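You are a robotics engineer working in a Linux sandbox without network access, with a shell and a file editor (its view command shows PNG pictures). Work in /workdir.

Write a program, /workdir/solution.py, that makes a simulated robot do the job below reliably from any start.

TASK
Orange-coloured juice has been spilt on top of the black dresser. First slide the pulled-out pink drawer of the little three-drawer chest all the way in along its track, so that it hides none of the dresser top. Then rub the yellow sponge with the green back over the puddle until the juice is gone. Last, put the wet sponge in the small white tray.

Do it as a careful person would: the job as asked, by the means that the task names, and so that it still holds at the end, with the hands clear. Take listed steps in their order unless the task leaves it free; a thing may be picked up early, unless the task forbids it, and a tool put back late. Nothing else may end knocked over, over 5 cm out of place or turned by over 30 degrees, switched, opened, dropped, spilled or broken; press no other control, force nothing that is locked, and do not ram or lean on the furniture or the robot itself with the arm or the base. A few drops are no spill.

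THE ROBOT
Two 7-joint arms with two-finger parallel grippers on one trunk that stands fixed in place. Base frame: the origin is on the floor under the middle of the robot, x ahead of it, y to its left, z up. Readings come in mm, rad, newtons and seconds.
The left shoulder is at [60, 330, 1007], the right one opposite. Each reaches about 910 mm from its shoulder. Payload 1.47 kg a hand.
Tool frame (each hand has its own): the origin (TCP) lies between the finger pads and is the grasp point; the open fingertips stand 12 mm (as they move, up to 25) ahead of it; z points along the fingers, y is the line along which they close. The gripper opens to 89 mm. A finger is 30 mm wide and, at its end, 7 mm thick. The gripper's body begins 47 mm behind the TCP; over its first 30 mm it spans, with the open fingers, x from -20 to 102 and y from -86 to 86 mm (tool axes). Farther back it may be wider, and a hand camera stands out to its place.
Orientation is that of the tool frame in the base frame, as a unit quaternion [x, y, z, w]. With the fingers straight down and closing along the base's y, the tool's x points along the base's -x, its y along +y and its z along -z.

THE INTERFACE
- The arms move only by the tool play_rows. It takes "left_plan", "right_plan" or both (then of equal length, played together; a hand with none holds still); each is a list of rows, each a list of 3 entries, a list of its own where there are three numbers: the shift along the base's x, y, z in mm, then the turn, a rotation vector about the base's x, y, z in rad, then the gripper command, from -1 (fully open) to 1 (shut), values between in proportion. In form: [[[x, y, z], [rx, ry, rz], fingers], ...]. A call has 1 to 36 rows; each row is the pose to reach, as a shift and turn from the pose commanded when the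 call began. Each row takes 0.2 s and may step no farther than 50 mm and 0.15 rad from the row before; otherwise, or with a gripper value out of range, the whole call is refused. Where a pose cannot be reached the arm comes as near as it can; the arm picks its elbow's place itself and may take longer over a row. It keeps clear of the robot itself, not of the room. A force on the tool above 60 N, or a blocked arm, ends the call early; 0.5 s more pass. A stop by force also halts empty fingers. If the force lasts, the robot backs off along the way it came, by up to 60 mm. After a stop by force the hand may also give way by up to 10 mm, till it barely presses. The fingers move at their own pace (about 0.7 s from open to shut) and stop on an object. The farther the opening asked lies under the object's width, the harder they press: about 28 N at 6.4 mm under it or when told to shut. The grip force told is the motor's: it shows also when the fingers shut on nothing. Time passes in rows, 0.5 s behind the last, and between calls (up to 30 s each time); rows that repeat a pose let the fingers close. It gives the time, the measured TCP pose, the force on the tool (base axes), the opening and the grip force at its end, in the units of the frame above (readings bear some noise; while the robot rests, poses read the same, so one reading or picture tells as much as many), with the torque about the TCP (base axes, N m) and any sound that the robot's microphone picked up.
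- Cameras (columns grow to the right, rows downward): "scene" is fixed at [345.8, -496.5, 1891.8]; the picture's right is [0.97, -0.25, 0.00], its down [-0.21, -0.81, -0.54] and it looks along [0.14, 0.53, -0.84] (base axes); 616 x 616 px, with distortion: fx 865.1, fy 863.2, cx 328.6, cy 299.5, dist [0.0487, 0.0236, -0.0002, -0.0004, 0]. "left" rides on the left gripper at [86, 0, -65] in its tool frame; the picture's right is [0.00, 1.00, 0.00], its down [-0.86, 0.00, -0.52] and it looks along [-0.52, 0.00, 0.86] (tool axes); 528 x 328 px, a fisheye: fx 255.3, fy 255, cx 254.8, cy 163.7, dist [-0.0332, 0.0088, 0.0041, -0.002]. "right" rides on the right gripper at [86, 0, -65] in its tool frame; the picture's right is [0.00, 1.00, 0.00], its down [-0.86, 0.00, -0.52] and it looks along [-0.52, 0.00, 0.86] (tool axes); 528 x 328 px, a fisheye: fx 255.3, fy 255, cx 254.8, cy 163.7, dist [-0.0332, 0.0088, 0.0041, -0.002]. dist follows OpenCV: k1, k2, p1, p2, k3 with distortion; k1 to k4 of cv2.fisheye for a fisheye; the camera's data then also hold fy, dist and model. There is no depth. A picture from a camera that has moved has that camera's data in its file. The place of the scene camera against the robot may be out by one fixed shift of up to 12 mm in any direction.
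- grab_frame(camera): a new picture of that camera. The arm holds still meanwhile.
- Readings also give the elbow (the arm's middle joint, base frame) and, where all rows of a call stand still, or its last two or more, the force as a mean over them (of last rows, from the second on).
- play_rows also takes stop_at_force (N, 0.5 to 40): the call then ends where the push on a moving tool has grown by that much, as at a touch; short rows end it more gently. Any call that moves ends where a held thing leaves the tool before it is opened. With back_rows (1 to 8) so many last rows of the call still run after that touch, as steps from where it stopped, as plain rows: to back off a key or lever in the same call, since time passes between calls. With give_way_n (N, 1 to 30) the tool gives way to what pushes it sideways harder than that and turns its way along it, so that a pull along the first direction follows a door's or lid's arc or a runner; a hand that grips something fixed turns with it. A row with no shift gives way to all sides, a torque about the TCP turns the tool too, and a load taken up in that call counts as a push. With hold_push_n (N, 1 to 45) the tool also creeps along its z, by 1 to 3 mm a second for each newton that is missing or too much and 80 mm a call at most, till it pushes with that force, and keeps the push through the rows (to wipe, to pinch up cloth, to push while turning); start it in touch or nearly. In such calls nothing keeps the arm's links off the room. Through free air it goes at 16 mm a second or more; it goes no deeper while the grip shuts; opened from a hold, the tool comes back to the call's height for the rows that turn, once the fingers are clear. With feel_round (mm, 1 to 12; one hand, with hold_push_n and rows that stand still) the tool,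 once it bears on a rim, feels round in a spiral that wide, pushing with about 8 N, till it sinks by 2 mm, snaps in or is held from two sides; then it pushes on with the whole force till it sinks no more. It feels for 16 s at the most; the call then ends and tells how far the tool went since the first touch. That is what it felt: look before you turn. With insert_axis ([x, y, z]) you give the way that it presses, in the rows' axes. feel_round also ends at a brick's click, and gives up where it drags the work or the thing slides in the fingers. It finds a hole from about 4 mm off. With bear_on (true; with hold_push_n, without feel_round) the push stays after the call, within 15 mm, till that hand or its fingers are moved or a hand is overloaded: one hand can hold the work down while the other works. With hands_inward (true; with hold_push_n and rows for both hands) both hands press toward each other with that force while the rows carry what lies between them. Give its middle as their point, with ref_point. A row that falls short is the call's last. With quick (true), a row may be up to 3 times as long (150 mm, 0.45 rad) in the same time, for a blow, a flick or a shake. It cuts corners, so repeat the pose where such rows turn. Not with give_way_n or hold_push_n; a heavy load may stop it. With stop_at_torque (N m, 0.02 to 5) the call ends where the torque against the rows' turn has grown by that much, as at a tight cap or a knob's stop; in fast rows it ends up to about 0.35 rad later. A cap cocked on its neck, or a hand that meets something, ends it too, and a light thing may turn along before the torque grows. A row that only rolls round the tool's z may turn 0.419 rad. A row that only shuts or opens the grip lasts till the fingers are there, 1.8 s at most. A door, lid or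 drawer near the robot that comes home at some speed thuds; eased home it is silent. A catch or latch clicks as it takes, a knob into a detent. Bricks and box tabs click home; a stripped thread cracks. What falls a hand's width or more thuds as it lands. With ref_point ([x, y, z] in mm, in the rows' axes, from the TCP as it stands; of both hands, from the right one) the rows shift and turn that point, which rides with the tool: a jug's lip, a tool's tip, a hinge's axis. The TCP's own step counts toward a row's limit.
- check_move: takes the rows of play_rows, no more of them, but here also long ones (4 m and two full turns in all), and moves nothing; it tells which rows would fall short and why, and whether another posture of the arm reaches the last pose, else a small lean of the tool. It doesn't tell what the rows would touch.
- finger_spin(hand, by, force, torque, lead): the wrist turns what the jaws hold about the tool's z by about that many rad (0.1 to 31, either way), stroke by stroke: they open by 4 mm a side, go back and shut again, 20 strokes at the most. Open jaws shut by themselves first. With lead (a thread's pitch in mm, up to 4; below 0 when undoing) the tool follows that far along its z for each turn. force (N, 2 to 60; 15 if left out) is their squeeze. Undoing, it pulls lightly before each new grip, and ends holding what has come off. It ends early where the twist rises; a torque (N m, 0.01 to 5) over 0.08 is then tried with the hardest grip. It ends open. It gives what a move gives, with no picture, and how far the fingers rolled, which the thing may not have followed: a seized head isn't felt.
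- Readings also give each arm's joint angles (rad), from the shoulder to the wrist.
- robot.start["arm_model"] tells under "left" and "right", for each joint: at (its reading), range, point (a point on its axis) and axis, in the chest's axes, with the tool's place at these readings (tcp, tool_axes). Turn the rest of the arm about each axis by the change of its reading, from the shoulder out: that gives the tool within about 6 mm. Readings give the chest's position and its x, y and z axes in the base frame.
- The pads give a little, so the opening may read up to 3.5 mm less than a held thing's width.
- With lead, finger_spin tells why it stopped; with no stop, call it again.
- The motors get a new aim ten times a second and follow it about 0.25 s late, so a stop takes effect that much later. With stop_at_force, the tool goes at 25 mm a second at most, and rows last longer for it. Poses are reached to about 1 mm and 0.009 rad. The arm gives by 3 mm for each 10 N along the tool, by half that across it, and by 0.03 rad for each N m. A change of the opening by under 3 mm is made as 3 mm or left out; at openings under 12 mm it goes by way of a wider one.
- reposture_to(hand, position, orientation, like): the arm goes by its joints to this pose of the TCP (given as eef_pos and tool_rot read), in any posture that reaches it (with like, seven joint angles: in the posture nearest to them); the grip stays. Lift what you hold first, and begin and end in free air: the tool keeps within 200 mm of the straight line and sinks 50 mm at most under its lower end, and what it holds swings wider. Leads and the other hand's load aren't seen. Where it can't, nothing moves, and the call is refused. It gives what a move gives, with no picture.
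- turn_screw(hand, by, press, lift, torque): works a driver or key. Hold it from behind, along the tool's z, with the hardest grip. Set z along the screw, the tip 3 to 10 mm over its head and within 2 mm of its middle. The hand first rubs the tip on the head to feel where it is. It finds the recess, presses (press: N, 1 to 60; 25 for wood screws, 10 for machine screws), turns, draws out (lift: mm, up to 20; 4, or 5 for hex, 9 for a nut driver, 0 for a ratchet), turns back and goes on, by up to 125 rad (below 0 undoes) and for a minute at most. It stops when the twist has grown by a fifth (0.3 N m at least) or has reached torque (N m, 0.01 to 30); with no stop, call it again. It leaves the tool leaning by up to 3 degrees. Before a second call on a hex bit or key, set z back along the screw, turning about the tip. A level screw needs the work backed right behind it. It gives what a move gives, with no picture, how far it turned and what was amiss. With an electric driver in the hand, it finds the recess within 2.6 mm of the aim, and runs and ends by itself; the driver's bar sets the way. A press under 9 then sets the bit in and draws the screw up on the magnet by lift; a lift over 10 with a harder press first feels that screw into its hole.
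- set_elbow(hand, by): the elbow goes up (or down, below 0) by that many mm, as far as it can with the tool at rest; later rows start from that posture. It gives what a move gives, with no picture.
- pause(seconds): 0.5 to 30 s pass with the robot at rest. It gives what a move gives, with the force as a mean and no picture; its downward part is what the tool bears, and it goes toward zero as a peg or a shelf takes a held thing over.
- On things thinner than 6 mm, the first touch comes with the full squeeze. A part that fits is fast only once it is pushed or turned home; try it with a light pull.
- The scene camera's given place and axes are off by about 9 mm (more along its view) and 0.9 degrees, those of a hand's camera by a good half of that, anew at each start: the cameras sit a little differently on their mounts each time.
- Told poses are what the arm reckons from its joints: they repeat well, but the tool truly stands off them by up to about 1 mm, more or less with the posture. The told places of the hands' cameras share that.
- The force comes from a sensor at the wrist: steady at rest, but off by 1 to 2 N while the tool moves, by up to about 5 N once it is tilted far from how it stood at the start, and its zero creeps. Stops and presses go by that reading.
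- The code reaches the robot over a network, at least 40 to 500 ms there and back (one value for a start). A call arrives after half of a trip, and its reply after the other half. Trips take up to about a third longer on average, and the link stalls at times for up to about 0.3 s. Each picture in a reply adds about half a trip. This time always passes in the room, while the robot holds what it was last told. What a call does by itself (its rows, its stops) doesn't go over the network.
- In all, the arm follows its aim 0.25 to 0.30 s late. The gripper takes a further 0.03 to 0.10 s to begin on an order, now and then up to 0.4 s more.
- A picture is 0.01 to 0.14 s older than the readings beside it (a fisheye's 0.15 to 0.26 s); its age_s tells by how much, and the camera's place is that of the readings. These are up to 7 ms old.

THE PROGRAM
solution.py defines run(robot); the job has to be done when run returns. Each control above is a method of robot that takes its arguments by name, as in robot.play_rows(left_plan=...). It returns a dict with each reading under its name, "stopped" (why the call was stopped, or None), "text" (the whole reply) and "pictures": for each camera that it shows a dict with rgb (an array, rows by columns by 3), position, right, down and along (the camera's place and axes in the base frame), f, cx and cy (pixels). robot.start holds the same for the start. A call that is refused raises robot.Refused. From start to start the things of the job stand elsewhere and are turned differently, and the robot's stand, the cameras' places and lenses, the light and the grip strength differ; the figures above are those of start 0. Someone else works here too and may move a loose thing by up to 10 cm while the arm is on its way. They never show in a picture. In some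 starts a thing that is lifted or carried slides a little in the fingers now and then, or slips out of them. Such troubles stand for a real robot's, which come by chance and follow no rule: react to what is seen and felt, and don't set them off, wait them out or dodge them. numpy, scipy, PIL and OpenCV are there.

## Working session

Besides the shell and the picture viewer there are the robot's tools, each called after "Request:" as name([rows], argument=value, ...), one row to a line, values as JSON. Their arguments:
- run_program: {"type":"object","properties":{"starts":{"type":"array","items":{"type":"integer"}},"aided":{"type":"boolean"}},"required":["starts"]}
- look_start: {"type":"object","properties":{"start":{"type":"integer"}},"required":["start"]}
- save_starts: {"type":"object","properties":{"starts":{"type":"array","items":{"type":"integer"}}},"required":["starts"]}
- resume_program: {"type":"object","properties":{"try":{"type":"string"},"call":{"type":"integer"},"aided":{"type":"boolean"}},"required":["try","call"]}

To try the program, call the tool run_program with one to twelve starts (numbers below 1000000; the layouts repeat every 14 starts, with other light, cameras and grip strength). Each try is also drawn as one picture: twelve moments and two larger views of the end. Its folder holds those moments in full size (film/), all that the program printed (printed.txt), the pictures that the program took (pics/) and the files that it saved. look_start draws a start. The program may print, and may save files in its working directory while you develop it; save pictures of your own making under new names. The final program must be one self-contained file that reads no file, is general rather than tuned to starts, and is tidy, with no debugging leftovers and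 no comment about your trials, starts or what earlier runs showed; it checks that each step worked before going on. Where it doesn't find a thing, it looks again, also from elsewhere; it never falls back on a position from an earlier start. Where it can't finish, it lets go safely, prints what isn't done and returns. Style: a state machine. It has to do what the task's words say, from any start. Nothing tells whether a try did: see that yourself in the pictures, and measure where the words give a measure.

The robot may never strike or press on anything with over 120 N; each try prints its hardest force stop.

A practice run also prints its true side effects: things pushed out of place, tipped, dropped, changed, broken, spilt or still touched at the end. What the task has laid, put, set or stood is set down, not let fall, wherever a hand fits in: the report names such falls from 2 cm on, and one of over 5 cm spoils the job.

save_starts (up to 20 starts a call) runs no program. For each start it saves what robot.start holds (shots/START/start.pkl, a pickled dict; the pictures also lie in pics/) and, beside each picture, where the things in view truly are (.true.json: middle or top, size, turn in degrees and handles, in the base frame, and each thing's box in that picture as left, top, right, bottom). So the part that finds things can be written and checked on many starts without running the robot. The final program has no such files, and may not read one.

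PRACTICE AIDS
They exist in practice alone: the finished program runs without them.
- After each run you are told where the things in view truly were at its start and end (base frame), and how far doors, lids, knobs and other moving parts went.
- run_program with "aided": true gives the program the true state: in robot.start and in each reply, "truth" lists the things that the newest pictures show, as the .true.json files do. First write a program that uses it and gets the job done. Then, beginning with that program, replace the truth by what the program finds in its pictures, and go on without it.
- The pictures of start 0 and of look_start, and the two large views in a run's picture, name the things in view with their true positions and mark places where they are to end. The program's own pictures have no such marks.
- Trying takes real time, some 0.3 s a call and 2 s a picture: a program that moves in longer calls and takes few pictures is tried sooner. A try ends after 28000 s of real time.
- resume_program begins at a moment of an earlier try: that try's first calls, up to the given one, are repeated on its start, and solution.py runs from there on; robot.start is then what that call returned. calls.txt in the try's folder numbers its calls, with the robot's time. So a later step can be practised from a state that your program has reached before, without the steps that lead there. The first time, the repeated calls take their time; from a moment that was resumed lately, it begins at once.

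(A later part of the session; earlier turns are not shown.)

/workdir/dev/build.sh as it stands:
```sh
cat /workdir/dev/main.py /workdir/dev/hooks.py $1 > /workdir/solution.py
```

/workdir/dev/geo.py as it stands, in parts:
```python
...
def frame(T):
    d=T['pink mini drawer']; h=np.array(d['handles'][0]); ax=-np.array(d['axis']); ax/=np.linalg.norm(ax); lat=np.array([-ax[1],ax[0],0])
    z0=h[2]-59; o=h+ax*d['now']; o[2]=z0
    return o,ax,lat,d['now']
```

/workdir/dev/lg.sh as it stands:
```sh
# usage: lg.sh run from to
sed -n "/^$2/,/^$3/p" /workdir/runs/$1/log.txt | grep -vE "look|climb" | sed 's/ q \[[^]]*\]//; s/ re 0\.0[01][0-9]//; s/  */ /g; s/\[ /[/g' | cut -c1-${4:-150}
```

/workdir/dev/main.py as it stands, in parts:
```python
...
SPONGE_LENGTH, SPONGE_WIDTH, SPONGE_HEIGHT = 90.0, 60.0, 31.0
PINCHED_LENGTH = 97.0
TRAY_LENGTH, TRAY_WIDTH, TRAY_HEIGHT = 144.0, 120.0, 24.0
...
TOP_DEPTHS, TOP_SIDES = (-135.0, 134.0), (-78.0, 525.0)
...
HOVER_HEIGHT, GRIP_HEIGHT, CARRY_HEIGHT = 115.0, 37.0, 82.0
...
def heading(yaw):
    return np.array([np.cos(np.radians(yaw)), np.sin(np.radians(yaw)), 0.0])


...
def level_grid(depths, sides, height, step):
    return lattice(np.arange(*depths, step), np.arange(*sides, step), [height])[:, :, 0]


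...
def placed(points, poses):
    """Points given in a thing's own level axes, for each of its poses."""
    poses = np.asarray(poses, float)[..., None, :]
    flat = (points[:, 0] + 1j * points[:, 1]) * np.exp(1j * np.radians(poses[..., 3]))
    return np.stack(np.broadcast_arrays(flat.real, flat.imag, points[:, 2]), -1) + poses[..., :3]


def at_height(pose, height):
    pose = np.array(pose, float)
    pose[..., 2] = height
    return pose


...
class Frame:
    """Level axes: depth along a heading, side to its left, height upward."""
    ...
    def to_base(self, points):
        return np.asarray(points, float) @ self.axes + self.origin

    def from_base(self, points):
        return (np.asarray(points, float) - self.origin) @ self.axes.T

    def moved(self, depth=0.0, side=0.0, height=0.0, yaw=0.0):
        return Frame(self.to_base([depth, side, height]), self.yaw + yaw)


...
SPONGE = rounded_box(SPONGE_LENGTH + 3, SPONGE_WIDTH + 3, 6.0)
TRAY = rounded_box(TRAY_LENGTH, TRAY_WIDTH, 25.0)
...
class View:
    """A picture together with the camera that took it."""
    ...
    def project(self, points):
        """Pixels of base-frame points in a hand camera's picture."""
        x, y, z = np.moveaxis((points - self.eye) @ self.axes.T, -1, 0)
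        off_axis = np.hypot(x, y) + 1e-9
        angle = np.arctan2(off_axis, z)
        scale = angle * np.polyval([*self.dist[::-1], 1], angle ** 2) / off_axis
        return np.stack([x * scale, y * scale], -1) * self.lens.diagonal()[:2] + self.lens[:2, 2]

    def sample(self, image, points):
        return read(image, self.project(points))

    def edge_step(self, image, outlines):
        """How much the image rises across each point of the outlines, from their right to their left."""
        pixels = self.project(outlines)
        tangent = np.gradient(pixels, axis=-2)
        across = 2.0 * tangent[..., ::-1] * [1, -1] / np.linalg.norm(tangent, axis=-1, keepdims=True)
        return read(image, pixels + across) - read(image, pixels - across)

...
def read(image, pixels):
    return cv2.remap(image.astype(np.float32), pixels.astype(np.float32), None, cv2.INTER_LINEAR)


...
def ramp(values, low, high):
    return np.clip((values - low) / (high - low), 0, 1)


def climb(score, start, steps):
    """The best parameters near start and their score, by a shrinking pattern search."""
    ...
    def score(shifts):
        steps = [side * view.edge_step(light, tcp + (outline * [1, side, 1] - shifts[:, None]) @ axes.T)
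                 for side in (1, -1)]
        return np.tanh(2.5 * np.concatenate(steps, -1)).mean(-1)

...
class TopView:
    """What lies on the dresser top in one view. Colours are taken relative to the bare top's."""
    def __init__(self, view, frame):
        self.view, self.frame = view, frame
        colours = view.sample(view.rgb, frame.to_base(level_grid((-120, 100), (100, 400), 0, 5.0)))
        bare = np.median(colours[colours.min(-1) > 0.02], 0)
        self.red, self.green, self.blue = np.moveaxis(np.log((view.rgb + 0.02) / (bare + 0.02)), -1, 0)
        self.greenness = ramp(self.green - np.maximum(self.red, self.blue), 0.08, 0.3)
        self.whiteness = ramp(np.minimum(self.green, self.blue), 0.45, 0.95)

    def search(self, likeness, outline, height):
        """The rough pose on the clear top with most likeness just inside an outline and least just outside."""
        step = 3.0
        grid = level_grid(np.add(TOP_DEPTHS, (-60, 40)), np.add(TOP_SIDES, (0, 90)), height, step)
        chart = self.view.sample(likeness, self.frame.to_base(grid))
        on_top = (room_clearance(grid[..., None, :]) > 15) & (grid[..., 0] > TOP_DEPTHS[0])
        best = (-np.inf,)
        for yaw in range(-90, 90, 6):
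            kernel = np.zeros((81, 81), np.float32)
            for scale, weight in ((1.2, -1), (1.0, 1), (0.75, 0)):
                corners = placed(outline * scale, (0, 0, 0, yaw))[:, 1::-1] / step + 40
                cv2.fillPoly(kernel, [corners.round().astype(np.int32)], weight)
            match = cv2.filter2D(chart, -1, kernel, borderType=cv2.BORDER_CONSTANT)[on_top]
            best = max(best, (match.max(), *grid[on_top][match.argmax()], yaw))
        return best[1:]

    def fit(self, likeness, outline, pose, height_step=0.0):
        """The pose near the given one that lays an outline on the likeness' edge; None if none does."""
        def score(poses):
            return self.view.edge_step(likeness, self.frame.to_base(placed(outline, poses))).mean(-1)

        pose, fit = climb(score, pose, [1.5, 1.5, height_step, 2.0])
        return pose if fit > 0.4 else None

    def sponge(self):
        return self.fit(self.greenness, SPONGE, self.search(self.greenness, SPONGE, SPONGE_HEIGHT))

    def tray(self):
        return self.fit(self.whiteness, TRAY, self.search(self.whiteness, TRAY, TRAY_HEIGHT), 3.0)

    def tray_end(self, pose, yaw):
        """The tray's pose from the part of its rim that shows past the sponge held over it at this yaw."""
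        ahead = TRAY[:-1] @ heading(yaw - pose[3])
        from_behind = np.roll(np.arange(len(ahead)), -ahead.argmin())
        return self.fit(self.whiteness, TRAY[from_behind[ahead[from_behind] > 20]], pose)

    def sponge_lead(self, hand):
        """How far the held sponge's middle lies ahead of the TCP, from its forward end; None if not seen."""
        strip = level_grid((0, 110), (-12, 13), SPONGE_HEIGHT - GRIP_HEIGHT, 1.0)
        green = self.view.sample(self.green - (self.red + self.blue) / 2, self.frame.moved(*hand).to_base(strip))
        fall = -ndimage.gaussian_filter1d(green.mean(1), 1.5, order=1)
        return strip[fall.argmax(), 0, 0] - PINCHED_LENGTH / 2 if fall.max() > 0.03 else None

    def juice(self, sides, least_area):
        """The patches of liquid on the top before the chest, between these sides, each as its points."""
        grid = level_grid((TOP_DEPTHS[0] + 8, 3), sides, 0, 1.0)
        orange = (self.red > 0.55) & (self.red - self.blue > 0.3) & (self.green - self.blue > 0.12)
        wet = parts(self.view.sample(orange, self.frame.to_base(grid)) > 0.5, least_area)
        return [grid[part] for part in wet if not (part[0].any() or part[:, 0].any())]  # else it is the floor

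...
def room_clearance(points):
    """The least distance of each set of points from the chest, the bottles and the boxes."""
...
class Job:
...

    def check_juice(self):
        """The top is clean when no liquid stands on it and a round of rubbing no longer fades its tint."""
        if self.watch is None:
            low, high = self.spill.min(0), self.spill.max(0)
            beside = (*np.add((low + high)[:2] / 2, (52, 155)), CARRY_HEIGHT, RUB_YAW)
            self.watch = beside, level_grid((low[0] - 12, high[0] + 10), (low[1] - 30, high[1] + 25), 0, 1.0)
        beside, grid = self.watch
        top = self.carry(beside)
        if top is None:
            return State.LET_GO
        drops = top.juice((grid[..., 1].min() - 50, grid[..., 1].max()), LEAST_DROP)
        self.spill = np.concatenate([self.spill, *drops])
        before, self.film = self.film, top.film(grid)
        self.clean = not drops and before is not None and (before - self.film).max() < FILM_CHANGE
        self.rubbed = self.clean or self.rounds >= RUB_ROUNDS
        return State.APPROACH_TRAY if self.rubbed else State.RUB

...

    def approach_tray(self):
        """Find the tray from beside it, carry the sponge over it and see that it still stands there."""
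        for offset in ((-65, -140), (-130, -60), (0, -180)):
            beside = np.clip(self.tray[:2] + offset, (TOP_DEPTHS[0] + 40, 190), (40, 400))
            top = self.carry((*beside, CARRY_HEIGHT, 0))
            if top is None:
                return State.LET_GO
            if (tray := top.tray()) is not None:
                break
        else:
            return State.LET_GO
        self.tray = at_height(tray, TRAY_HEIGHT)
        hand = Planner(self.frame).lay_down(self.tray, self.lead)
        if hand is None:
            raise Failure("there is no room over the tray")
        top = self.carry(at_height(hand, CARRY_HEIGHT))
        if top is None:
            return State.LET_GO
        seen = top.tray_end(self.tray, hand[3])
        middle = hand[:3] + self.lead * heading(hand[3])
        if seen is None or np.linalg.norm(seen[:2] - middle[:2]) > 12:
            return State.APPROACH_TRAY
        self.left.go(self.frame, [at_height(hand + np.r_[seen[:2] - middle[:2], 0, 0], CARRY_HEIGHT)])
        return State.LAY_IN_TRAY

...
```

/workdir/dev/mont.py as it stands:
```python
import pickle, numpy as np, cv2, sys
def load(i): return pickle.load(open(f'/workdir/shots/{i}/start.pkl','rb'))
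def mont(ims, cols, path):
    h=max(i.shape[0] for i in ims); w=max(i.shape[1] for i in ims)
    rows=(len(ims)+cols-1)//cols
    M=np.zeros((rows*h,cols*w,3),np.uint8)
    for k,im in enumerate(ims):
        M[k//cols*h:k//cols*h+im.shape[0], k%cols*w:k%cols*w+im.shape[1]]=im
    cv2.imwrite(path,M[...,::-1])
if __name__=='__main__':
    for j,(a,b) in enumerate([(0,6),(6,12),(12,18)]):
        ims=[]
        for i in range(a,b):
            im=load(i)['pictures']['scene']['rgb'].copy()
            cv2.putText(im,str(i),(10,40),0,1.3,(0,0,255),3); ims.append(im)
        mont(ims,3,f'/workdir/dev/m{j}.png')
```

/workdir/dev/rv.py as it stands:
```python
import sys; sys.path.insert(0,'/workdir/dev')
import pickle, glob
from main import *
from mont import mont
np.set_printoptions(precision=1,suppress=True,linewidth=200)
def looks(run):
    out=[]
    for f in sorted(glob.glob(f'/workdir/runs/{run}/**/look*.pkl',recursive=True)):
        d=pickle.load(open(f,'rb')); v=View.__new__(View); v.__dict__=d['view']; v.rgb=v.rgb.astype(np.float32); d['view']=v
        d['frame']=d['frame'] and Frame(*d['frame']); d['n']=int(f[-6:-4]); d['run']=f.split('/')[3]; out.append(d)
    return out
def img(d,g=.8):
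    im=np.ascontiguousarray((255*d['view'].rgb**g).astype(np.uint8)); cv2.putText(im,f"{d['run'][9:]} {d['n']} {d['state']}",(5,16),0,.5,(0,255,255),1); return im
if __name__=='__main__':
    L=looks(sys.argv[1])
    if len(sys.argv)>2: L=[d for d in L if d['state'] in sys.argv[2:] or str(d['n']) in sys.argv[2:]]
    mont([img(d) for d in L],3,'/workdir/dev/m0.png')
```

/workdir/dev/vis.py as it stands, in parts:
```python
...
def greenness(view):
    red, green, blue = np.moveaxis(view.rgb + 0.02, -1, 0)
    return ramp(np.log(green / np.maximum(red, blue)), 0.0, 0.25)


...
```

View /workdir/dev/m0.png

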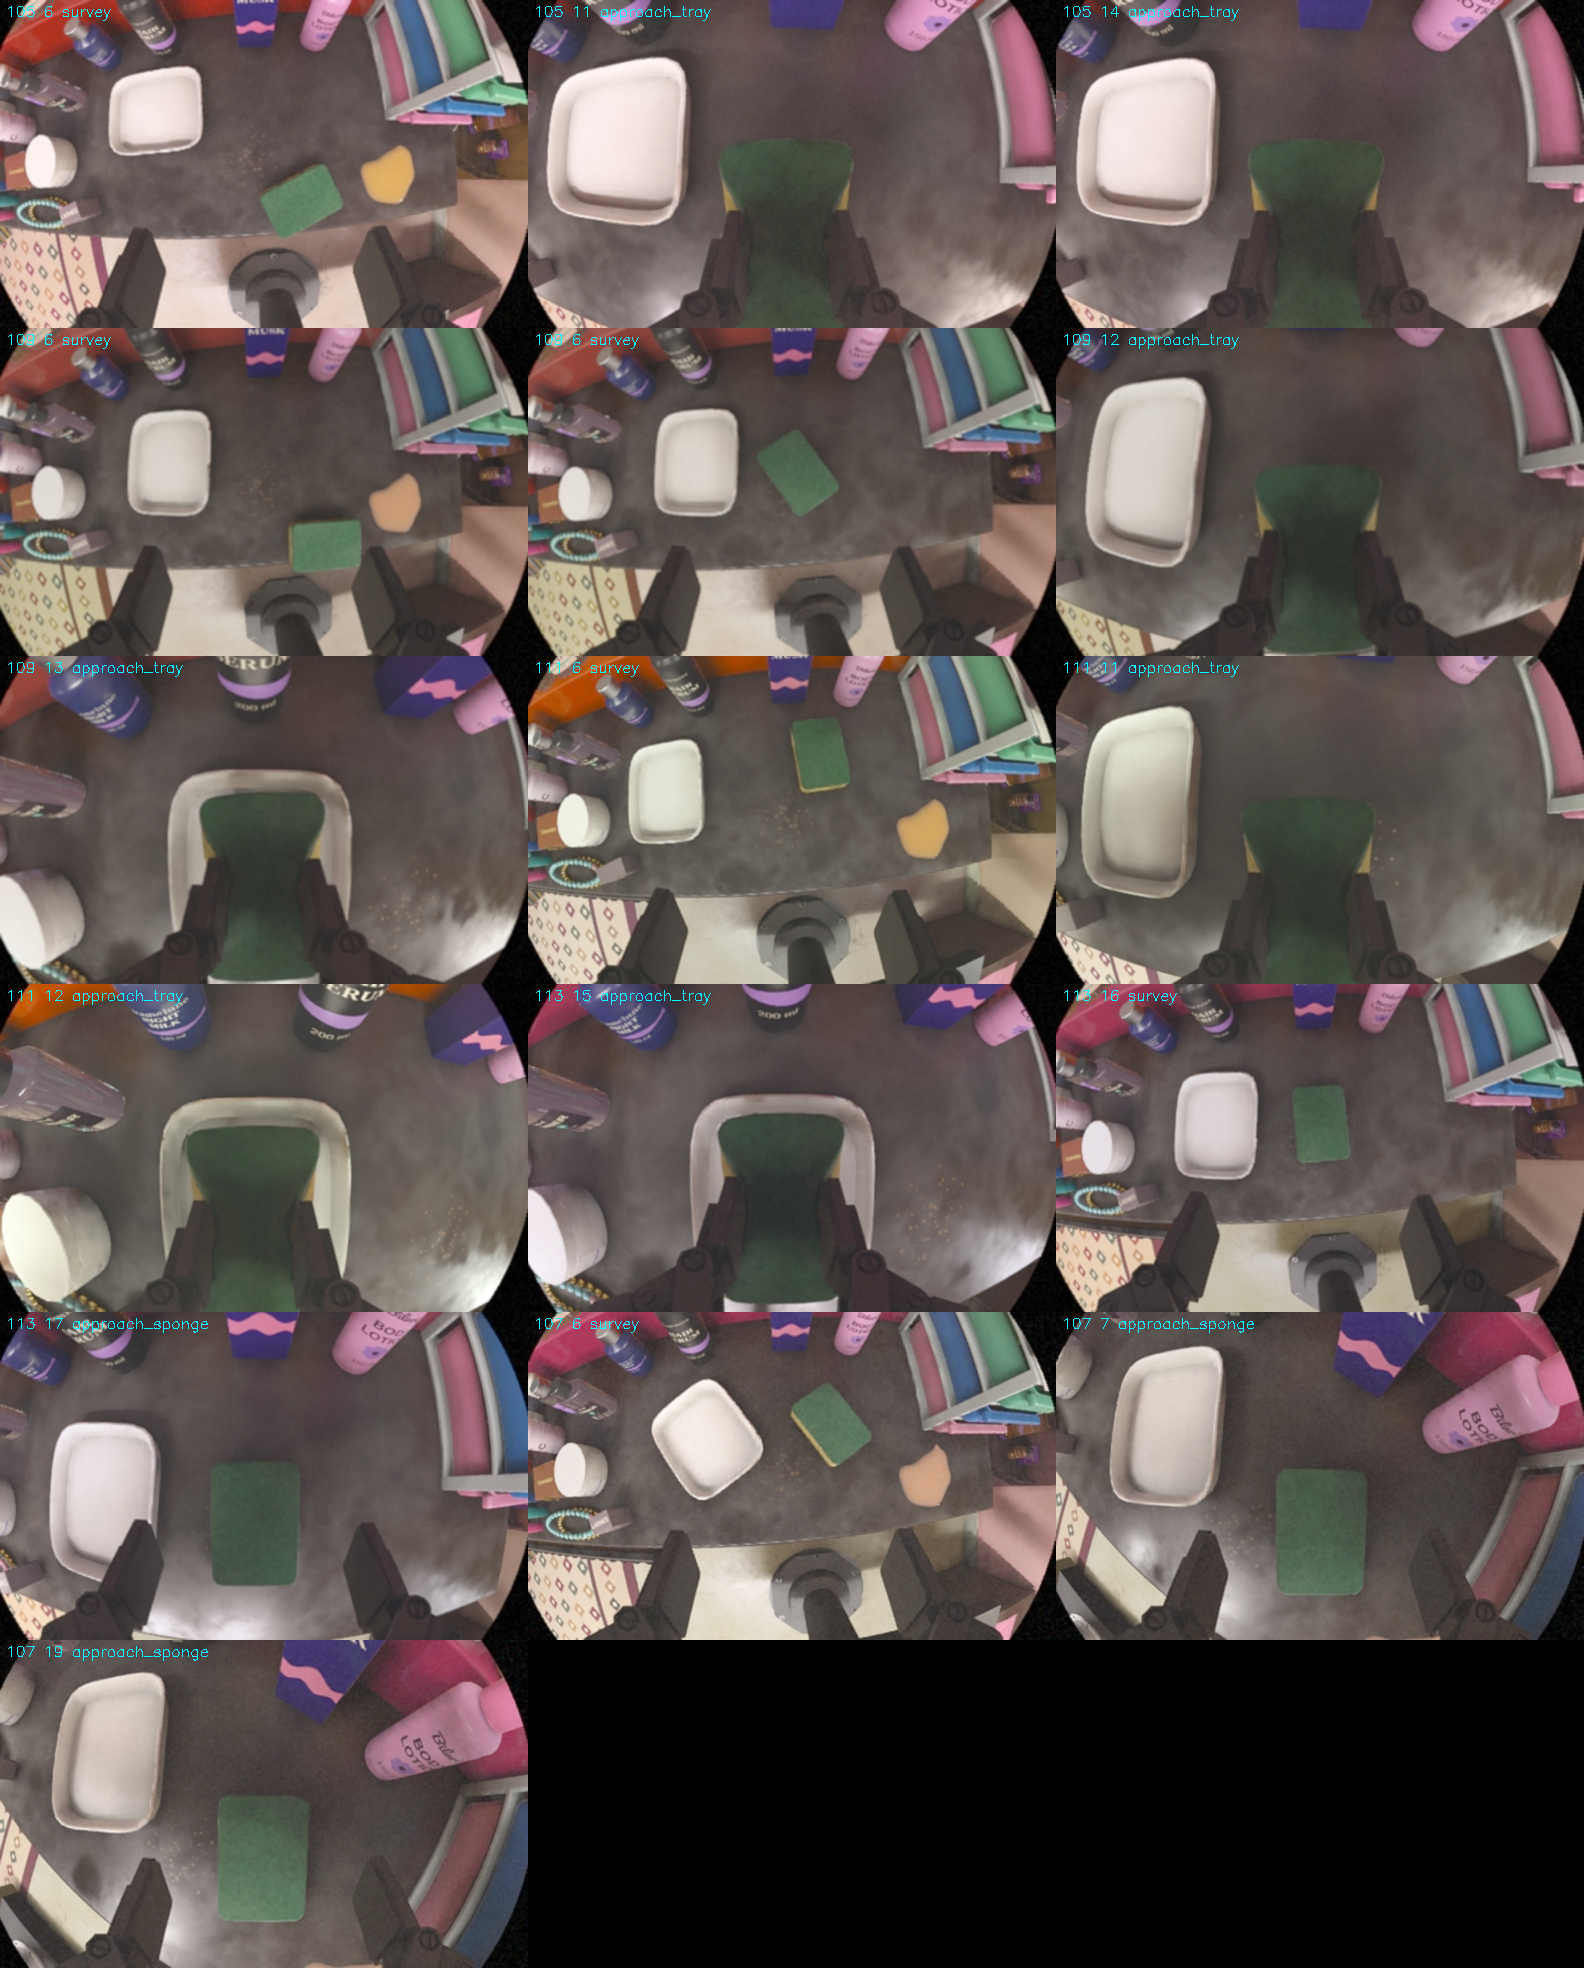

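```bash
cd /workdir && cat > dev/cache.py <<'E'
import sys; sys.path.insert(0,'/workdir/dev')
from rv import *
import os
def sel(run,most=22):
    out=[]
    for r in sorted(glob.glob(f'/workdir/runs/{run}')):
        for f in sorted(glob.glob(r+'/look*.pkl')):
            n=int(f.split('look')[-1][:-4])
            if n>most: continue
            d=pickle.load(open(f,'rb')); v=View.__new__(View); v.__dict__=d['view']; v.rgb=v.rgb.astype(np.float32); d['view']=v
            d['frame']=d['frame'] and Frame(*d['frame']); d['n']=n; d['run']=f.split('/')[3]
            if d['hand']=='left' and d['frame']:
                F=d['frame']; d['pose']=np.append(F.from_base(d['aim'][:3]),d['aim'][3]-F.yaw); out.append(d)
    return out
E
sed -i "s/d\['n'\]=int(f\[-6:-4\])/d['n']=int(f.split('look')[-1][:-4])/" dev/rv.py
python3 - <<'E'
import sys; sys.path.insert(0,'/workdir/dev')
from cache import *
np.set_printoptions(precision=2)
R={}
for d in sel('01[34]*'):
    if d['state'] not in('survey','approach_sponge'): continue
    t=TopView(d['view'],d['frame']); g=np.minimum(t.green-t.red,2*(t.green-t.blue))
    p=t.search(ramp(g,.03,.2),SPONGE,31)
    i=t.frame.to_base(placed(SPONGE*.8,p))[None]; o=t.frame.to_base(placed(SPONGE*1.25,p))[None]
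    f=lambda im,P,q: np.percentile(t.view.sample(im,P),q)
    R.setdefault((d['run'][9:],d['state'][:3]),[]).append([f(t.green-t.red,i,20),f(t.green-t.blue,i,20),f(t.green-t.red,o,80),f(t.green-t.blue,o,80),f(t.green-t.red,o,50),f(t.green-t.blue,o,50)])
for k,v in R.items(): v=np.array(v); print(k,v[:,:2].min(0),v[:,2:4].max(0),v[:,4:].mean(0))
E
```

```text
('100', 'sur') [-0.   -0.03] [0.08 0.42] [0.02 0.04]
('100', 'app') [0.35 0.25] [ 0.03 -0.01] [-0.03 -0.06]
('101', 'sur') [0.4  0.25] [-0.    0.01] [-0.02 -0.02]
('101', 'app') [0.37 0.28] [ 0.01 -0.  ] [-0.05 -0.04]
('102', 'sur') [0.52 0.34] [0.07 0.25] [-0.05 -0.  ]
('102', 'app') [0.24 0.15] [ 0.07 -0.02] [-0.1  -0.13]
('103', 'sur') [0.42 0.27] [0.07 0.4 ] [-0.04 -0.01]
('103', 'app') [0.14 0.16] [-0.02 -0.05] [-0.13 -0.08]
('104', 'sur') [0.51 0.35] [0.09 0.09] [0.   0.01]
('104', 'app') [0.35 0.25] [-0.11 -0.11] [-0.15 -0.13]
('105', 'sur') [0.46 0.28] [0.01 0.04] [-0.04 -0.02]
('105', 'app') [0.32 0.21] [0.02 0.02] [-0.04 -0.05]
('106', 'sur') [0.49 0.36] [0.05 0.36] [0.01 0.02]
('106', 'app') [0.46 0.33] [ 0.02 -0.01] [-0.01 -0.03]
('107', 'sur') [0.39 0.22] [-0.04  0.15] [-0.07 -0.  ]
('107', 'app') [0.2 0.1] [-0.09 -0.05] [-0.14 -0.1 ]
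('108', 'sur') [0.51 0.35] [0.05 0.06] [0.03 0.02]
('108', 'app') [0.49 0.34] [0.01 0.  ] [-0.01 -0.01]
('109', 'sur') [0.42 0.24] [0.04 0.05] [-0.03  0.  ]
('109', 'app') [0.35 0.21] [0.04 0.07] [-0.03 -0.01]
('110', 'sur') [0.44 0.3 ] [0.07 0.04] [-0.01  0.01]
('110', 'app') [0.43 0.28] [-0.06 -0.02] [-0.08 -0.05]
('111', 'sur') [0.42 0.27] [-0.02 -0.01] [-0.04 -0.04]
('111', 'app') [0.31 0.2 ] [-0.05 -0.05] [-0.07 -0.07]
('112', 'sur') [0.44 0.26] [0.05 0.15] [-0.02 -0.  ]
('112', 'app') [0.35 0.23] [-0.15 -0.04] [-0.16 -0.06]
('113', 'sur') [0.38 0.19] [-0.02  0.32] [-0.05 -0.03]
('113', 'app') [0.31 0.15] [-0.02 -0.04] [-0.07 -0.07]
```

```bash
cd /workdir && cat > dev/ed.py <<'E'
p='/workdir/dev/main.py'; s=open(p).read()
def rep(a,b,n=1):
    global s
    assert s.count(a)==n,(a,s.count(a)); s=s.replace(a,b); open(p,'w').write(s)
def between(a,b,new):
    global s
    i=s.index(a); j=s.index(b,i); s=s[:i]+new+s[j:]; open(p,'w').write(s)
E
cp dev/main.py dev/main_014.py; cd dev; python3 - <<'E'
from ed import *
rep("ramp(self.green - np.maximum(self.red, self.blue), 0.08, 0.3)","ramp(np.minimum(self.green - self.red, 2 * (self.green - self.blue)), -0.1, 0.4)")
rep("ramp(np.minimum(self.green, self.blue), 0.45, 0.95)","ramp(np.minimum(self.green, self.blue), 0.0, 1.1)")
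between('''        def score(poses):
            return self.view.edge_step(likeness''',"    def sponge(self):",'''        def steps(poses):
            return self.view.edge_step(likeness, self.frame.to_base(placed(outline, poses)))

        pose, _ = climb(lambda poses: steps(poses).mean(-1), pose, [1.5, 1.5, height_step, 2.0])
        return pose if (steps([pose]) > 0.15).mean() > 0.65 else None

''')
between("        strip = level_grid((0, 110)","    def juice(",'''        strip = level_grid((20, 90), (-12, 13), SPONGE_HEIGHT - GRIP_HEIGHT, 1.0)
        green = self.view.sample(self.greenness, self.frame.moved(*hand).to_base(strip)).mean(1)
        fall = -ndimage.gaussian_filter1d(green, 1.5, order=1)
        return strip[fall.argmax(), 0, 0] - PINCHED_LENGTH / 2 if fall.max() > 0.07 else None

''')
E
cat > t9.py <<'E'
from cache import *
import sys
np.set_printoptions(precision=1)
rng=np.random.default_rng(0)
def q(t,lk,ol,p,h=0):
    st=lambda poses:t.view.edge_step(lk,t.frame.to_base(placed(ol,poses)))
    p,_=climb(lambda P:st(P).mean(-1),p,[1.5,1.5,h,2]); s=st([p]); return p,(s>.15).mean(),np.median(s)
FP=[];last=None
for d in sel(sys.argv[1],int(sys.argv[2])):
    t=TopView(d['view'],d['frame']); o=[]
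    if d['run']!=last: print(); print(d['run'][9:],end=': '); last=d['run']; tr=None
    if d['state'] in('survey','approach_sponge'):
        p,f,m=q(t,t.greenness,SPONGE,t.search(t.greenness,SPONGE,31)); o.append(f's{f:.2f}/{m:.1f}')
        pix=t.view.project(t.frame.to_base(placed(SPONGE*1.25,p))).astype(np.int32); g=t.greenness.copy(); mk=cv2.fillPoly(np.zeros(g.shape,np.uint8),[pix],1); g=cv2.inpaint((g*255).astype(np.uint8),mk,3,cv2.INPAINT_NS)/255.
        FP.append(('s',q(t,g,SPONGE,t.search(g,SPONGE,31))[1]))
    if d['state']=='survey' or d['state']=='approach_tray' and np.linalg.norm(d['pose'][:2]-tr[:2])>50:
        tr,f,m=q(t,t.whiteness,TRAY,t.search(t.whiteness,TRAY,24),3); o.append(f't{f:.2f}/{m:.1f}[{tr[0]:.0f},{tr[1]:.0f},{tr[2]:.0f}]')
        pix=t.view.project(t.frame.to_base(placed(TRAY*1.2,tr))).astype(np.int32); g=t.whiteness; mk=cv2.fillPoly(np.zeros(g.shape,np.uint8),[pix],1); g=cv2.inpaint((g*255).astype(np.uint8),mk,3,cv2.INPAINT_NS)/255.
        FP.append(('t',q(t,g,TRAY,t.search(g,TRAY,24),3)[1]))
    elif d['state']=='approach_tray':
        e=t.tray_end(at_height(tr,24),d['pose'][3]); o.append(f'e{e if e is None else e[:2]-tr[:2]}')
        for k in range(8):
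            sh=np.r_[heading(45*k)*rng.uniform(22,70),0]; FP.append(('e',t.tray_end(at_height(tr+sh,24),d['pose'][3]) is not None))
    if d['state'] in('check_juice','approach_tray'): o.append(f"L{t.sponge_lead(d['pose'])}")
    print(' '.join(o).replace('0.','.').replace('1.00','1'),end=' | ')
print()
for k in 'ste': print(k,np.sort([float(f) for a,f in FP if a==k])[-8:].round(2).tolist())
E
python3 t9.py '01[34]*' 20
```

```text
100: s1/.7 t.89/1.0[-54,415,20] | s.81/.6 | s1/.7 t.89/1.0[-54,415,26] | s1/.6 | s1/.7 t.88/1.0[-54,414,26] | s1/.7 | L8.5 | L8.5 | L8.5 | t.89/.8[-55,414,23] L9.5 | e[-2.6  1.1] L9.5 | s1/.6 t.85/.9[-55,414,26] | s1/.6 t.83/.8[-56,408,28] | s1/.6 t.96/.9[-55,416,23] | s.51/.3 t.73/.8[-54,411,26] | 
101: s1/.8 t.91/.9[-59,417,28] | s1/.7 | s1/.7 | L5.5 | s1/.6 t.91/.9[-59,416,28] | s1/.6 | s1/.6 | L5.5 | s1/.6 t.91/.9[-59,416,29] | s1/.6 | s1/.6 | L5.5 | L6.5 | L6.5 | s1/.7 t.91/.9[-59,416,28] | 
102: s1/.8 t1/1.0[13,376,19] | s.79/.5 | s1/.7 t1/1.0[14,376,26] | s1/.7 | L6.5 | L6.5 | L6.5 | t.92/.8[14,377,22] L6.5 | e[-1.1  1.1] L5.5 | s1/.6 t1/.9[13,376,25] | 
103: s1/.8 t1/1.0[-7,409,16] | s.64/.5 | s1/.6 t1/1.0[-7,410,24] | s.69/.5 | L6.5 | L6.5 | L6.5 | t.99/.8[-7,412,20] L5.5 | e[-.8 -1.9] L5.5 | s1/.7 t1/.9[-8,410,21] | 
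104: s1/.8 t1/.9[-66,378,25] | s1/.8 | L6.5 | L6.5 | L6.5 | t.98/.8[-65,380,22] L6.5 | e[-1.1 -2.6] L5.5 | s1/.5 t1/.9[-66,377,26] | 
105: s1/.8 t1/1.0[49,434,16] | s.97/.6 | L6.5 | L6.5 | L6.5 | t.96/.8[50,432,23] L7.5 | s1/.7 t1/1.0[49,434,25] | s1/.7 | t.96/.8[49,432,23] L6.5 | s1/.7 t1/1.0[49,434,25] | s1/.7 | t.98/.7[50,432,23] L6.5 | s1/.7 t1/1.0[50,434,24] | s1/.8 | t.98/.7[50,432,23] L6.5 | 
106: s1/.7 t1/1.0[-15,409,20] | s1/.7 | L5.5 | L5.5 | L4.5 | L4.5 | t1/.9[-16,408,22] L5.5 | e[-1.5 -.8] L4.5 | s1/.5 t1/.9[-16,408,23] | 
107: s1/.7 t1/1.0[22,400,28] | s1/.6 | s1/.8 t1/1.0[22,400,25] | s1/.5 | s1/.7 t1/1.0[22,400,26] | s1/.5 | s1/.8 t1/1.0[21,400,25] | s.99/.6 | s1/.7 t1/1.0[22,399,26] | s1/.6 | s1/.8 t1/1.0[22,400,24] | s.99/.6 | s1/.8 t1/1.0[22,400,26] | s1/.6 | L6.5 | 
108: s1/.7 t1/.9[-8,412,16] | s.61/.6 | L6.5 | L5.5 | L6.5 | t.97/.8[-6,414,21] L6.5 | e[-4.9 -.4] L5.5 | s1/.6 t1/.9[-7,413,22] | 
109: s1/.8 t1/.9[12,415,20] | s.95/.6 | L6.5 | L5.5 | L6.5 | L6.5 | t1/.8[12,416,22] L5.5 | e[-1.9  .4] L5.5 | s1/.7 t1/1.0[12,415,23] | s1/.7 | t1/.8[12,416,22] L5.5 | e[-2.2  .4] L5.5 | s1/.7 t1/1.0[12,415,24] | s1/.6 | t1/.8[12,416,22] L5.5 | 
110: s1/.7 t1/1.0[-9,425,26] | s1/.8 | L5.5 | L5.5 | L5.5 | L5.5 | t.96/.9[-9,422,25] L6.5 | e[-2.6 -1.5] L5.5 | s1/.6 t1/1.0[-9,424,26] | 
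111: s1/.8 t1/1.0[19,458,16] | s1/.6 | L7.5 | L7.5 | L8.5 | t.96/.9[21,460,21] L8.5 | e[-2.2 -.8] L7.5 | t.99/.9[21,461,20] L8.5 | e[-1.9 -1.5] L7.5 | t1/.9[21,461,20] L7.5 | e[-2.6 -1.1] L8.5 | t1/.9[21,460,21] L7.5 | e[-2.2 -.8] L7.5 | t.98/.9[21,461,21] L8.5 | e[-1.9 -1.1] L8.5 | 
112: s1/.7 t.83/.9[-68,386,25] | s1/.6 | L5.5 | L5.5 | L5.5 | t.83/.8[-69,387,22] L5.5 | e[-.4  .4] L5.5 | s1/.6 t.80/.8[-72,384,26] | 
113: s1/.8 t1/1.0[-3,423,28] | s.79/.8 | s1/.8 t1/.9[-2,422,26] | s1/.8 | L4.5 | L4.5 | L5.5 | t1/.8[-3,422,24] L5.5 | e[-3.8  .8] L3.5 | s1/.8 t1/1.0[-2,423,26] | s1/.8 | s1/.7 t1/.9[-2,423,25] | s1/.8 | s1/.7 t1/1.0[-2,423,25] | 
s [0.22, 0.23, 0.23, 0.23, 0.26, 0.27, 0.29, 0.3]
t [0.39, 0.46, 0.46, 0.46, 0.47, 0.47, 0.49, 0.5]
e [0.0, 0.0, 0.0, 0.0, 0.0, 0.0, 0.0, 0.0]
```

```bash
cd /workdir && sh dev/lg.sh 014_start112 approach_tray zzz 140; python3 - <<'E'
import sys; sys.path.insert(0,'dev')
from cache import *
S={103:[7,9],108:[7],112:[11,12,13]}
a=[]
for s,ns in S.items():
  for d in sel(f'014_start{s}'):
    if d['n'] in ns:
        im=img(d,.6); t=TopView(d['view'],d['frame'])
        if s!=112:
            st=lambda poses:t.view.edge_step(t.greenness,t.frame.to_base(placed(SPONGE,poses)))
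            p,_=climb(lambda P:st(P).mean(-1),t.search(t.greenness,SPONGE,31),[1.5,1.5,0,2])
            for u,k in zip(t.view.project(t.frame.to_base(placed(SPONGE,p))),st([p])[0]): cv2.circle(im,tuple(u.round().astype(int)),1,(255,255,0) if k>.15 else (255,0,0),-1)
        a.append(im)
mont(a,3,'dev/m0.png')
E
```

```text
approach_tray 124.1 F[636.6 -178.9 870.9]4.5
 l t=126.7 aim [-95. 245.9 82. ] yaw 0 off [-0.4 0.1 0.2] F [-0.3 0.2 -0.1] w 35.5 6.7 
 sponge_lead 5.50
 tray [-84. 381.4 28.5 32. ]
 lay_down [-88.7 378.5 37. 32. ]
 l t=129.4 aim [-88.7 378.5 82. ] yaw 32 off [-0.5 -0.1 0.3] F [-0.1 0.1 -0.2] w 35.5 6.2 
 sponge_lead 4.50
 tray_end [-82.5 387. 24. 31.5]
 l t=131.1 aim [-86.3 384.6 82. ] yaw 32 off [-0.6 0.1 0. ] F [-0.3 0.1 -0.1] w 35.5 6.5 
lay_in_tray 131.1 F[636.6 -178.9 870.9]4.5
 l t=135.2 aim [-86.3 384.6 33. ] yaw 32 off [0.1 -0.4 15.9] F [-0.3 0.4 2. ] w 36.0 6.9 stopped in row 17 (left hand): the force on the too
 touch_down 48.93
 l t=136.6 aim [-86.2 384.2 48.9] yaw 32 off [-1.3 0.9 0.3] F [-0.2 0. 0.3] w 70.1 0.0 
 l t=138.3 aim [-86.2 384.2 115. ] yaw 32 off [-0.5 0.8 0. ] F [0.1 0. 0. ] w 70.1 0.0 
survey 138.3 F[636.6 -178.9 870.9]4.5
 l t=140.5 aim [-90. 300. 245.] yaw -5 off [-0.7 1. -0.2] F [-0.3 0.3 0. ] w 70.1 0.0 
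 l t=142.0 aim [-90. 300. 245.] yaw -5 off [-0.9 -0.1 -0.5] F [-0.3 0.2 0. ] w 88.8 0.0 
 tray [-72. 384. 24.8 -57.5]
 sponge [-78.8 386.6 31. 32. ]
 l t=143.6 aim [-90. 300. 245.] yaw -5 off [-0.9 -0.1 -0.4] F [-0.3 0.4 0. ] w 88.8 0.0 
 l t=144.7 aim [-90. 300. 245.] yaw -5 off [-0.9 -0. -0.4] F [-0.3 0.4 -0.1] w 88.8 0.1 
 l t=146.7 aim [-215.8 397.3 259.1] yaw -15 off [-0.6 0.4 -0.3] F [-0.4 0.2 0.1] w 88.8 0.1 
```

View /workdir/dev/m0.png

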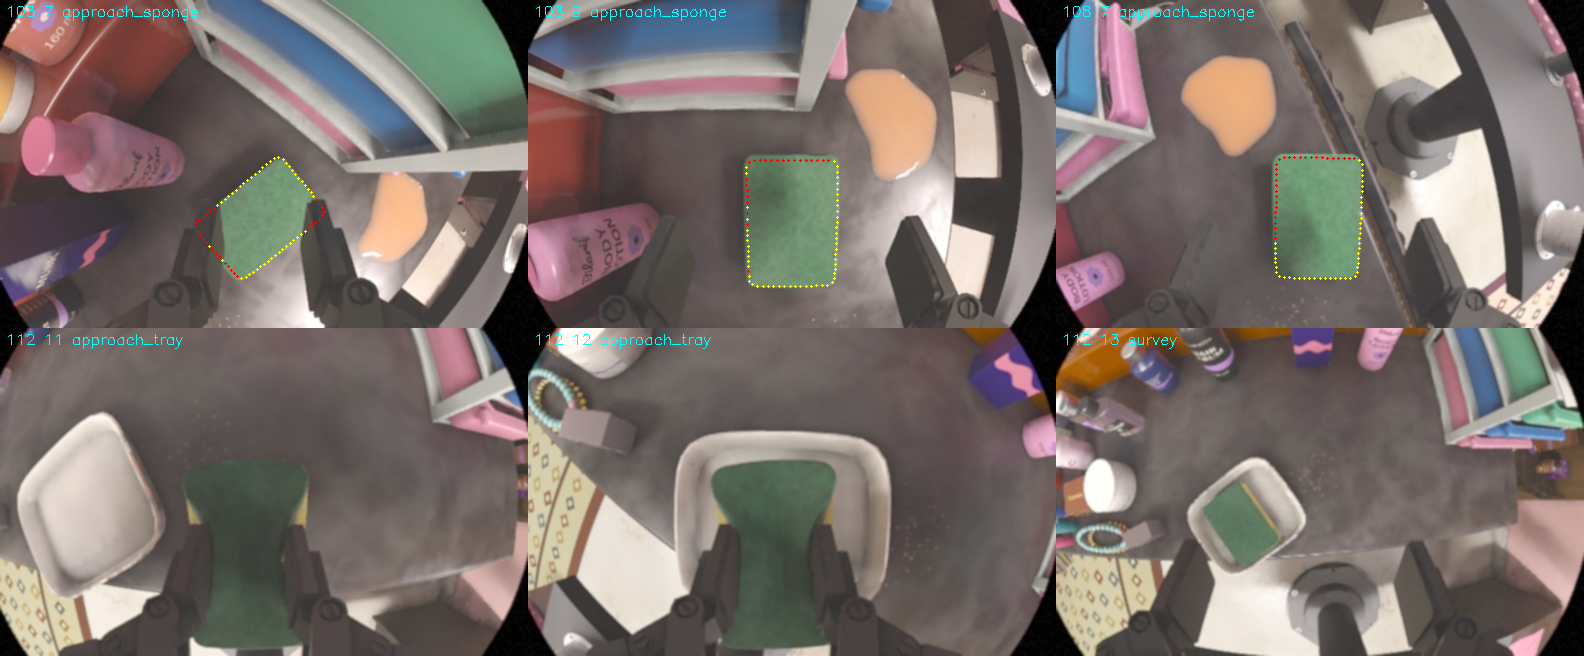

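```bash
cd /workdir/dev && python3 - <<'E'
from ed import *
rep("def edge_step(self, image, outlines):","def edge_step(self, image, outlines, reach=2.0):")
rep("across = 2.0 * tangent","across = reach * tangent")
between("    def search(self,","    def sponge_lead(",'''    def search(self, likeness, outline, height):
        """Rough poses on the clear top with much likeness just inside an outline and little just outside."""
        step = 3.0
        grid = level_grid(np.add(TOP_DEPTHS, (-60, 40)), np.add(TOP_SIDES, (0, 90)), height, step)
        chart = self.view.sample(likeness, self.frame.to_base(grid))
        on_top = (room_clearance(grid[..., None, :]) > 15) & (grid[..., 0] > TOP_DEPTHS[0])

        def best_at(yaw):
            kernel = np.zeros((81, 81), np.float32)
            for scale, weight in ((1.2, -1), (1.0, 1), (0.75, 0)):
                corners = placed(outline * scale, (0, 0, 0, yaw))[:, 1::-1] / step + 40
                cv2.fillPoly(kernel, [corners.round().astype(np.int32)], weight)
            match = cv2.filter2D(chart, -1, kernel, borderType=cv2.BORDER_CONSTANT)[on_top]
            return match.max(), *grid[on_top][match.argmax()], yaw

        return [max(map(best_at, yaws))[1:] for yaws in np.arange(-90, 90, 5).reshape(4, -1)]

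    def fit(self, likeness, outline, starts, least_share, height_step=0.0):
        """The pose near a start that best lays an outline on the likeness' edge; None if too little of it does."""
        def steps(poses):
            return self.view.edge_step(likeness, self.frame.to_base(placed(outline, poses)), 3.0)

        fits = [climb(lambda poses: steps(poses).mean(-1), start, [1.5, 1.5, height_step, 2.0]) for start in starts]
        pose, _ = max(fits, key=lambda fit: fit[1])
        return pose if (steps([pose]) > 0.17).mean() > least_share else None

    def sponge(self):
        return self.fit(self.greenness, SPONGE, self.search(self.greenness, SPONGE, SPONGE_HEIGHT), 0.5)

    def tray(self):
        return self.fit(self.whiteness, TRAY, self.search(self.whiteness, TRAY, TRAY_HEIGHT), 0.68, 3.0)

    def tray_end(self, pose, yaw):
        """The tray's pose from the part of its rim that shows past the sponge held over it at this yaw."""
        ahead = TRAY[:-1] @ heading(yaw - pose[3])
        from_behind = np.roll(np.arange(len(ahead)), -ahead.argmin())
        return self.fit(self.whiteness, TRAY[from_behind[ahead[from_behind] > 20]], [pose], 0.68)

''')
E
cat > t9.py <<'E'
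from cache import *
import sys, time
np.set_printoptions(precision=1)
rng=np.random.default_rng(0)
def q(t,lk,ol,H,h=0):
    p=t.fit(lk,ol,t.search(lk,ol,H),-1,h); s=t.view.edge_step(lk,t.frame.to_base(placed(ol,[p])),3.); return p,(s>.17).mean(),np.median(s)
def erase(t,g,ol,p):
    pix=t.view.project(t.frame.to_base(placed(ol*1.22,p))).astype(np.int32); mk=cv2.fillPoly(np.zeros(g.shape,np.uint8),[pix],1); return cv2.inpaint((g*255).astype(np.uint8),mk,3,cv2.INPAINT_NS)/255.
FP=[];last=None
for d in sel(sys.argv[1],int(sys.argv[2])):
    t=TopView(d['view'],d['frame']); o=[]
    if d['run']!=last: print(); print(d['run'][9:],end=': '); last=d['run']; tr=None
    if d['state'] in('survey','approach_sponge'):
        p,f,m=q(t,t.greenness,SPONGE,31); o.append(f's{f:.2f}')
        FP.append(('s',q(t,erase(t,t.greenness,SPONGE,p),SPONGE,31)[1]))
    if d['state']=='survey' or d['state']=='approach_tray' and np.linalg.norm(d['pose'][:2]-tr[:2])>50:
        t0=time.time(); tr,f,m=q(t,t.whiteness,TRAY,24,3); dt=time.time()-t0; o.append(f't{f:.2f}[{tr[0]:.0f},{tr[1]:.0f},{tr[2]:.0f},{tr[3]:.0f}]')
        FP.append(('t',q(t,erase(t,t.whiteness,TRAY,tr),TRAY,24,3)[1]))
    elif d['state']=='approach_tray':
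        e=t.tray_end(at_height(tr,24),d['pose'][3]); o.append(f'e{e if e is None else e[:2]-tr[:2]}')
        for k in range(8):
            sh=np.r_[heading(45*k)*rng.uniform(22,70),0]; FP.append(('e',t.tray_end(at_height(tr+sh,24),d['pose'][3]) is not None))
    if o: print(' '.join(o).replace('0.','.').replace('1.00','1'),end='|')
print(dt)
for k in 'ste': print(k,np.sort([float(f) for a,f in FP if a==k])[-8:].round(2).tolist())
E
python3 t9.py '01[34]*' 15; grep -h -A4 "^grip_sponge" ../runs/014*/log.txt | grep touch_down | awk '{printf "%s ",$2}' | cut -c1-200;  for r in ../runs/014*; do grep -m1 touch_down $r/log.txt; done | tr -d '\n'
```

```text
100: s1 t.86[-55,415,20,70]|s.81|s1 t.86[-55,415,26,70]|s1|s1 t.86[-55,414,26,70]|s1|t.85[-56,414,25,72]|
101: s1 t.89[-60,417,29,-96]|s1|s1|s1 t.92[-60,416,30,85]|s1|s1|s1 t.91[-60,416,30,-96]|s1|
102: s1 t1[13,377,20,48]|s.84|s1 t1[13,377,26,48]|s1|t.99[13,377,22,48]|e[-.8  1.1]|s1 t1[12,376,27,49]|
103: s1 t1[-8,409,16,10]|s.70|s1 t1[-8,409,24,10]|s1|t1[-7,412,20,10]|e[-1.1 -2.2]|s1 t1[-9,408,24,11]|
104: s1 t1[-67,378,25,88]|s1|t.99[-66,380,22,-91]|e[-.4 -2.2]|s1 t.99[-67,378,28,-92]|
105: s1 t1[48,433,15,-90]|s1|t1[50,433,22,-90]|s1 t1[48,433,25,-90]|s1|t1[50,433,22,-90]|s1 t1[49,434,23,-90]|
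106: s1 t1[-16,408,20,-8]|s1|t1[-16,408,22,-6]|e[-1.1 -.8]|s1 t1[-17,408,26,-6]|
107: s1 t1[21,400,26,32]|s1|s1 t1[21,400,24,32]|s1|s1 t1[21,400,26,32]|s1|s1 t1[20,400,26,32]|s1|s1 t1[21,399,25,32]|s1|
108: s1 t1[-9,412,16,-98]|s1|t1[-6,415,20,-98]|e[-3.  -.8]|s1 t1[-8,412,24,-97]|
109: s1 t1[12,415,19,-5]|s1|t1[12,416,22,-5]|e[-2.6  .4]|s1 t1[11,415,23,-5]|s1|
110: s1 t1[-9,424,26,-84]|s1|t1[-8,423,23,96]|e[-1.5 -1.5]|s1 t1[-10,423,26,-84]|
111: s1 t1[18,458,18,0]|s1|t.96[21,460,22,-1]|e[-1.9 -.4]|t.99[21,460,22,-2]|e[-1.9 -.4]|t.98[20,460,22,-2]|
112: s1 t.83[-69,385,28,-60]|s1|t.87[-70,387,22,-59]|e[-.4  .8]|s1 t.80[-72,383,29,-58]|
113: s1 t1[-4,422,28,-5]|s.81|s1 t1[-3,422,25,-6]|s1|t1[-3,423,24,-6]|e[-4.1  .4]|0.10341048240661621
s [0.26, 0.26, 0.26, 0.3, 0.31, 0.31, 0.32, 0.36]
t [0.45, 0.46, 0.46, 0.47, 0.47, 0.48, 0.5, 0.53]
e [0.0, 0.0, 0.0, 0.0, 0.0, 0.0, 0.0, 0.0]
20.86 24.31 19.24 19.26 18.13 18.23 17.93 18.43 18.23 18.23 18.23 18.53 17.83 18.43 18.03 18.33 18.43 18.13 18.23 18.13 18.33 18.33 18.23 18.23 17.83 18.43 18.23 18.23 19.16 21.35 21.36 19.80 18.13 18
      touch_down 20.86      touch_down 24.31      touch_down 19.24      touch_down 19.26      touch_down 19.16      touch_down 21.35      touch_down 21.36      touch_down 19.80      touch_down 18.37      touch_down 20.78      touch_down 20.36      touch_down 18.54
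```

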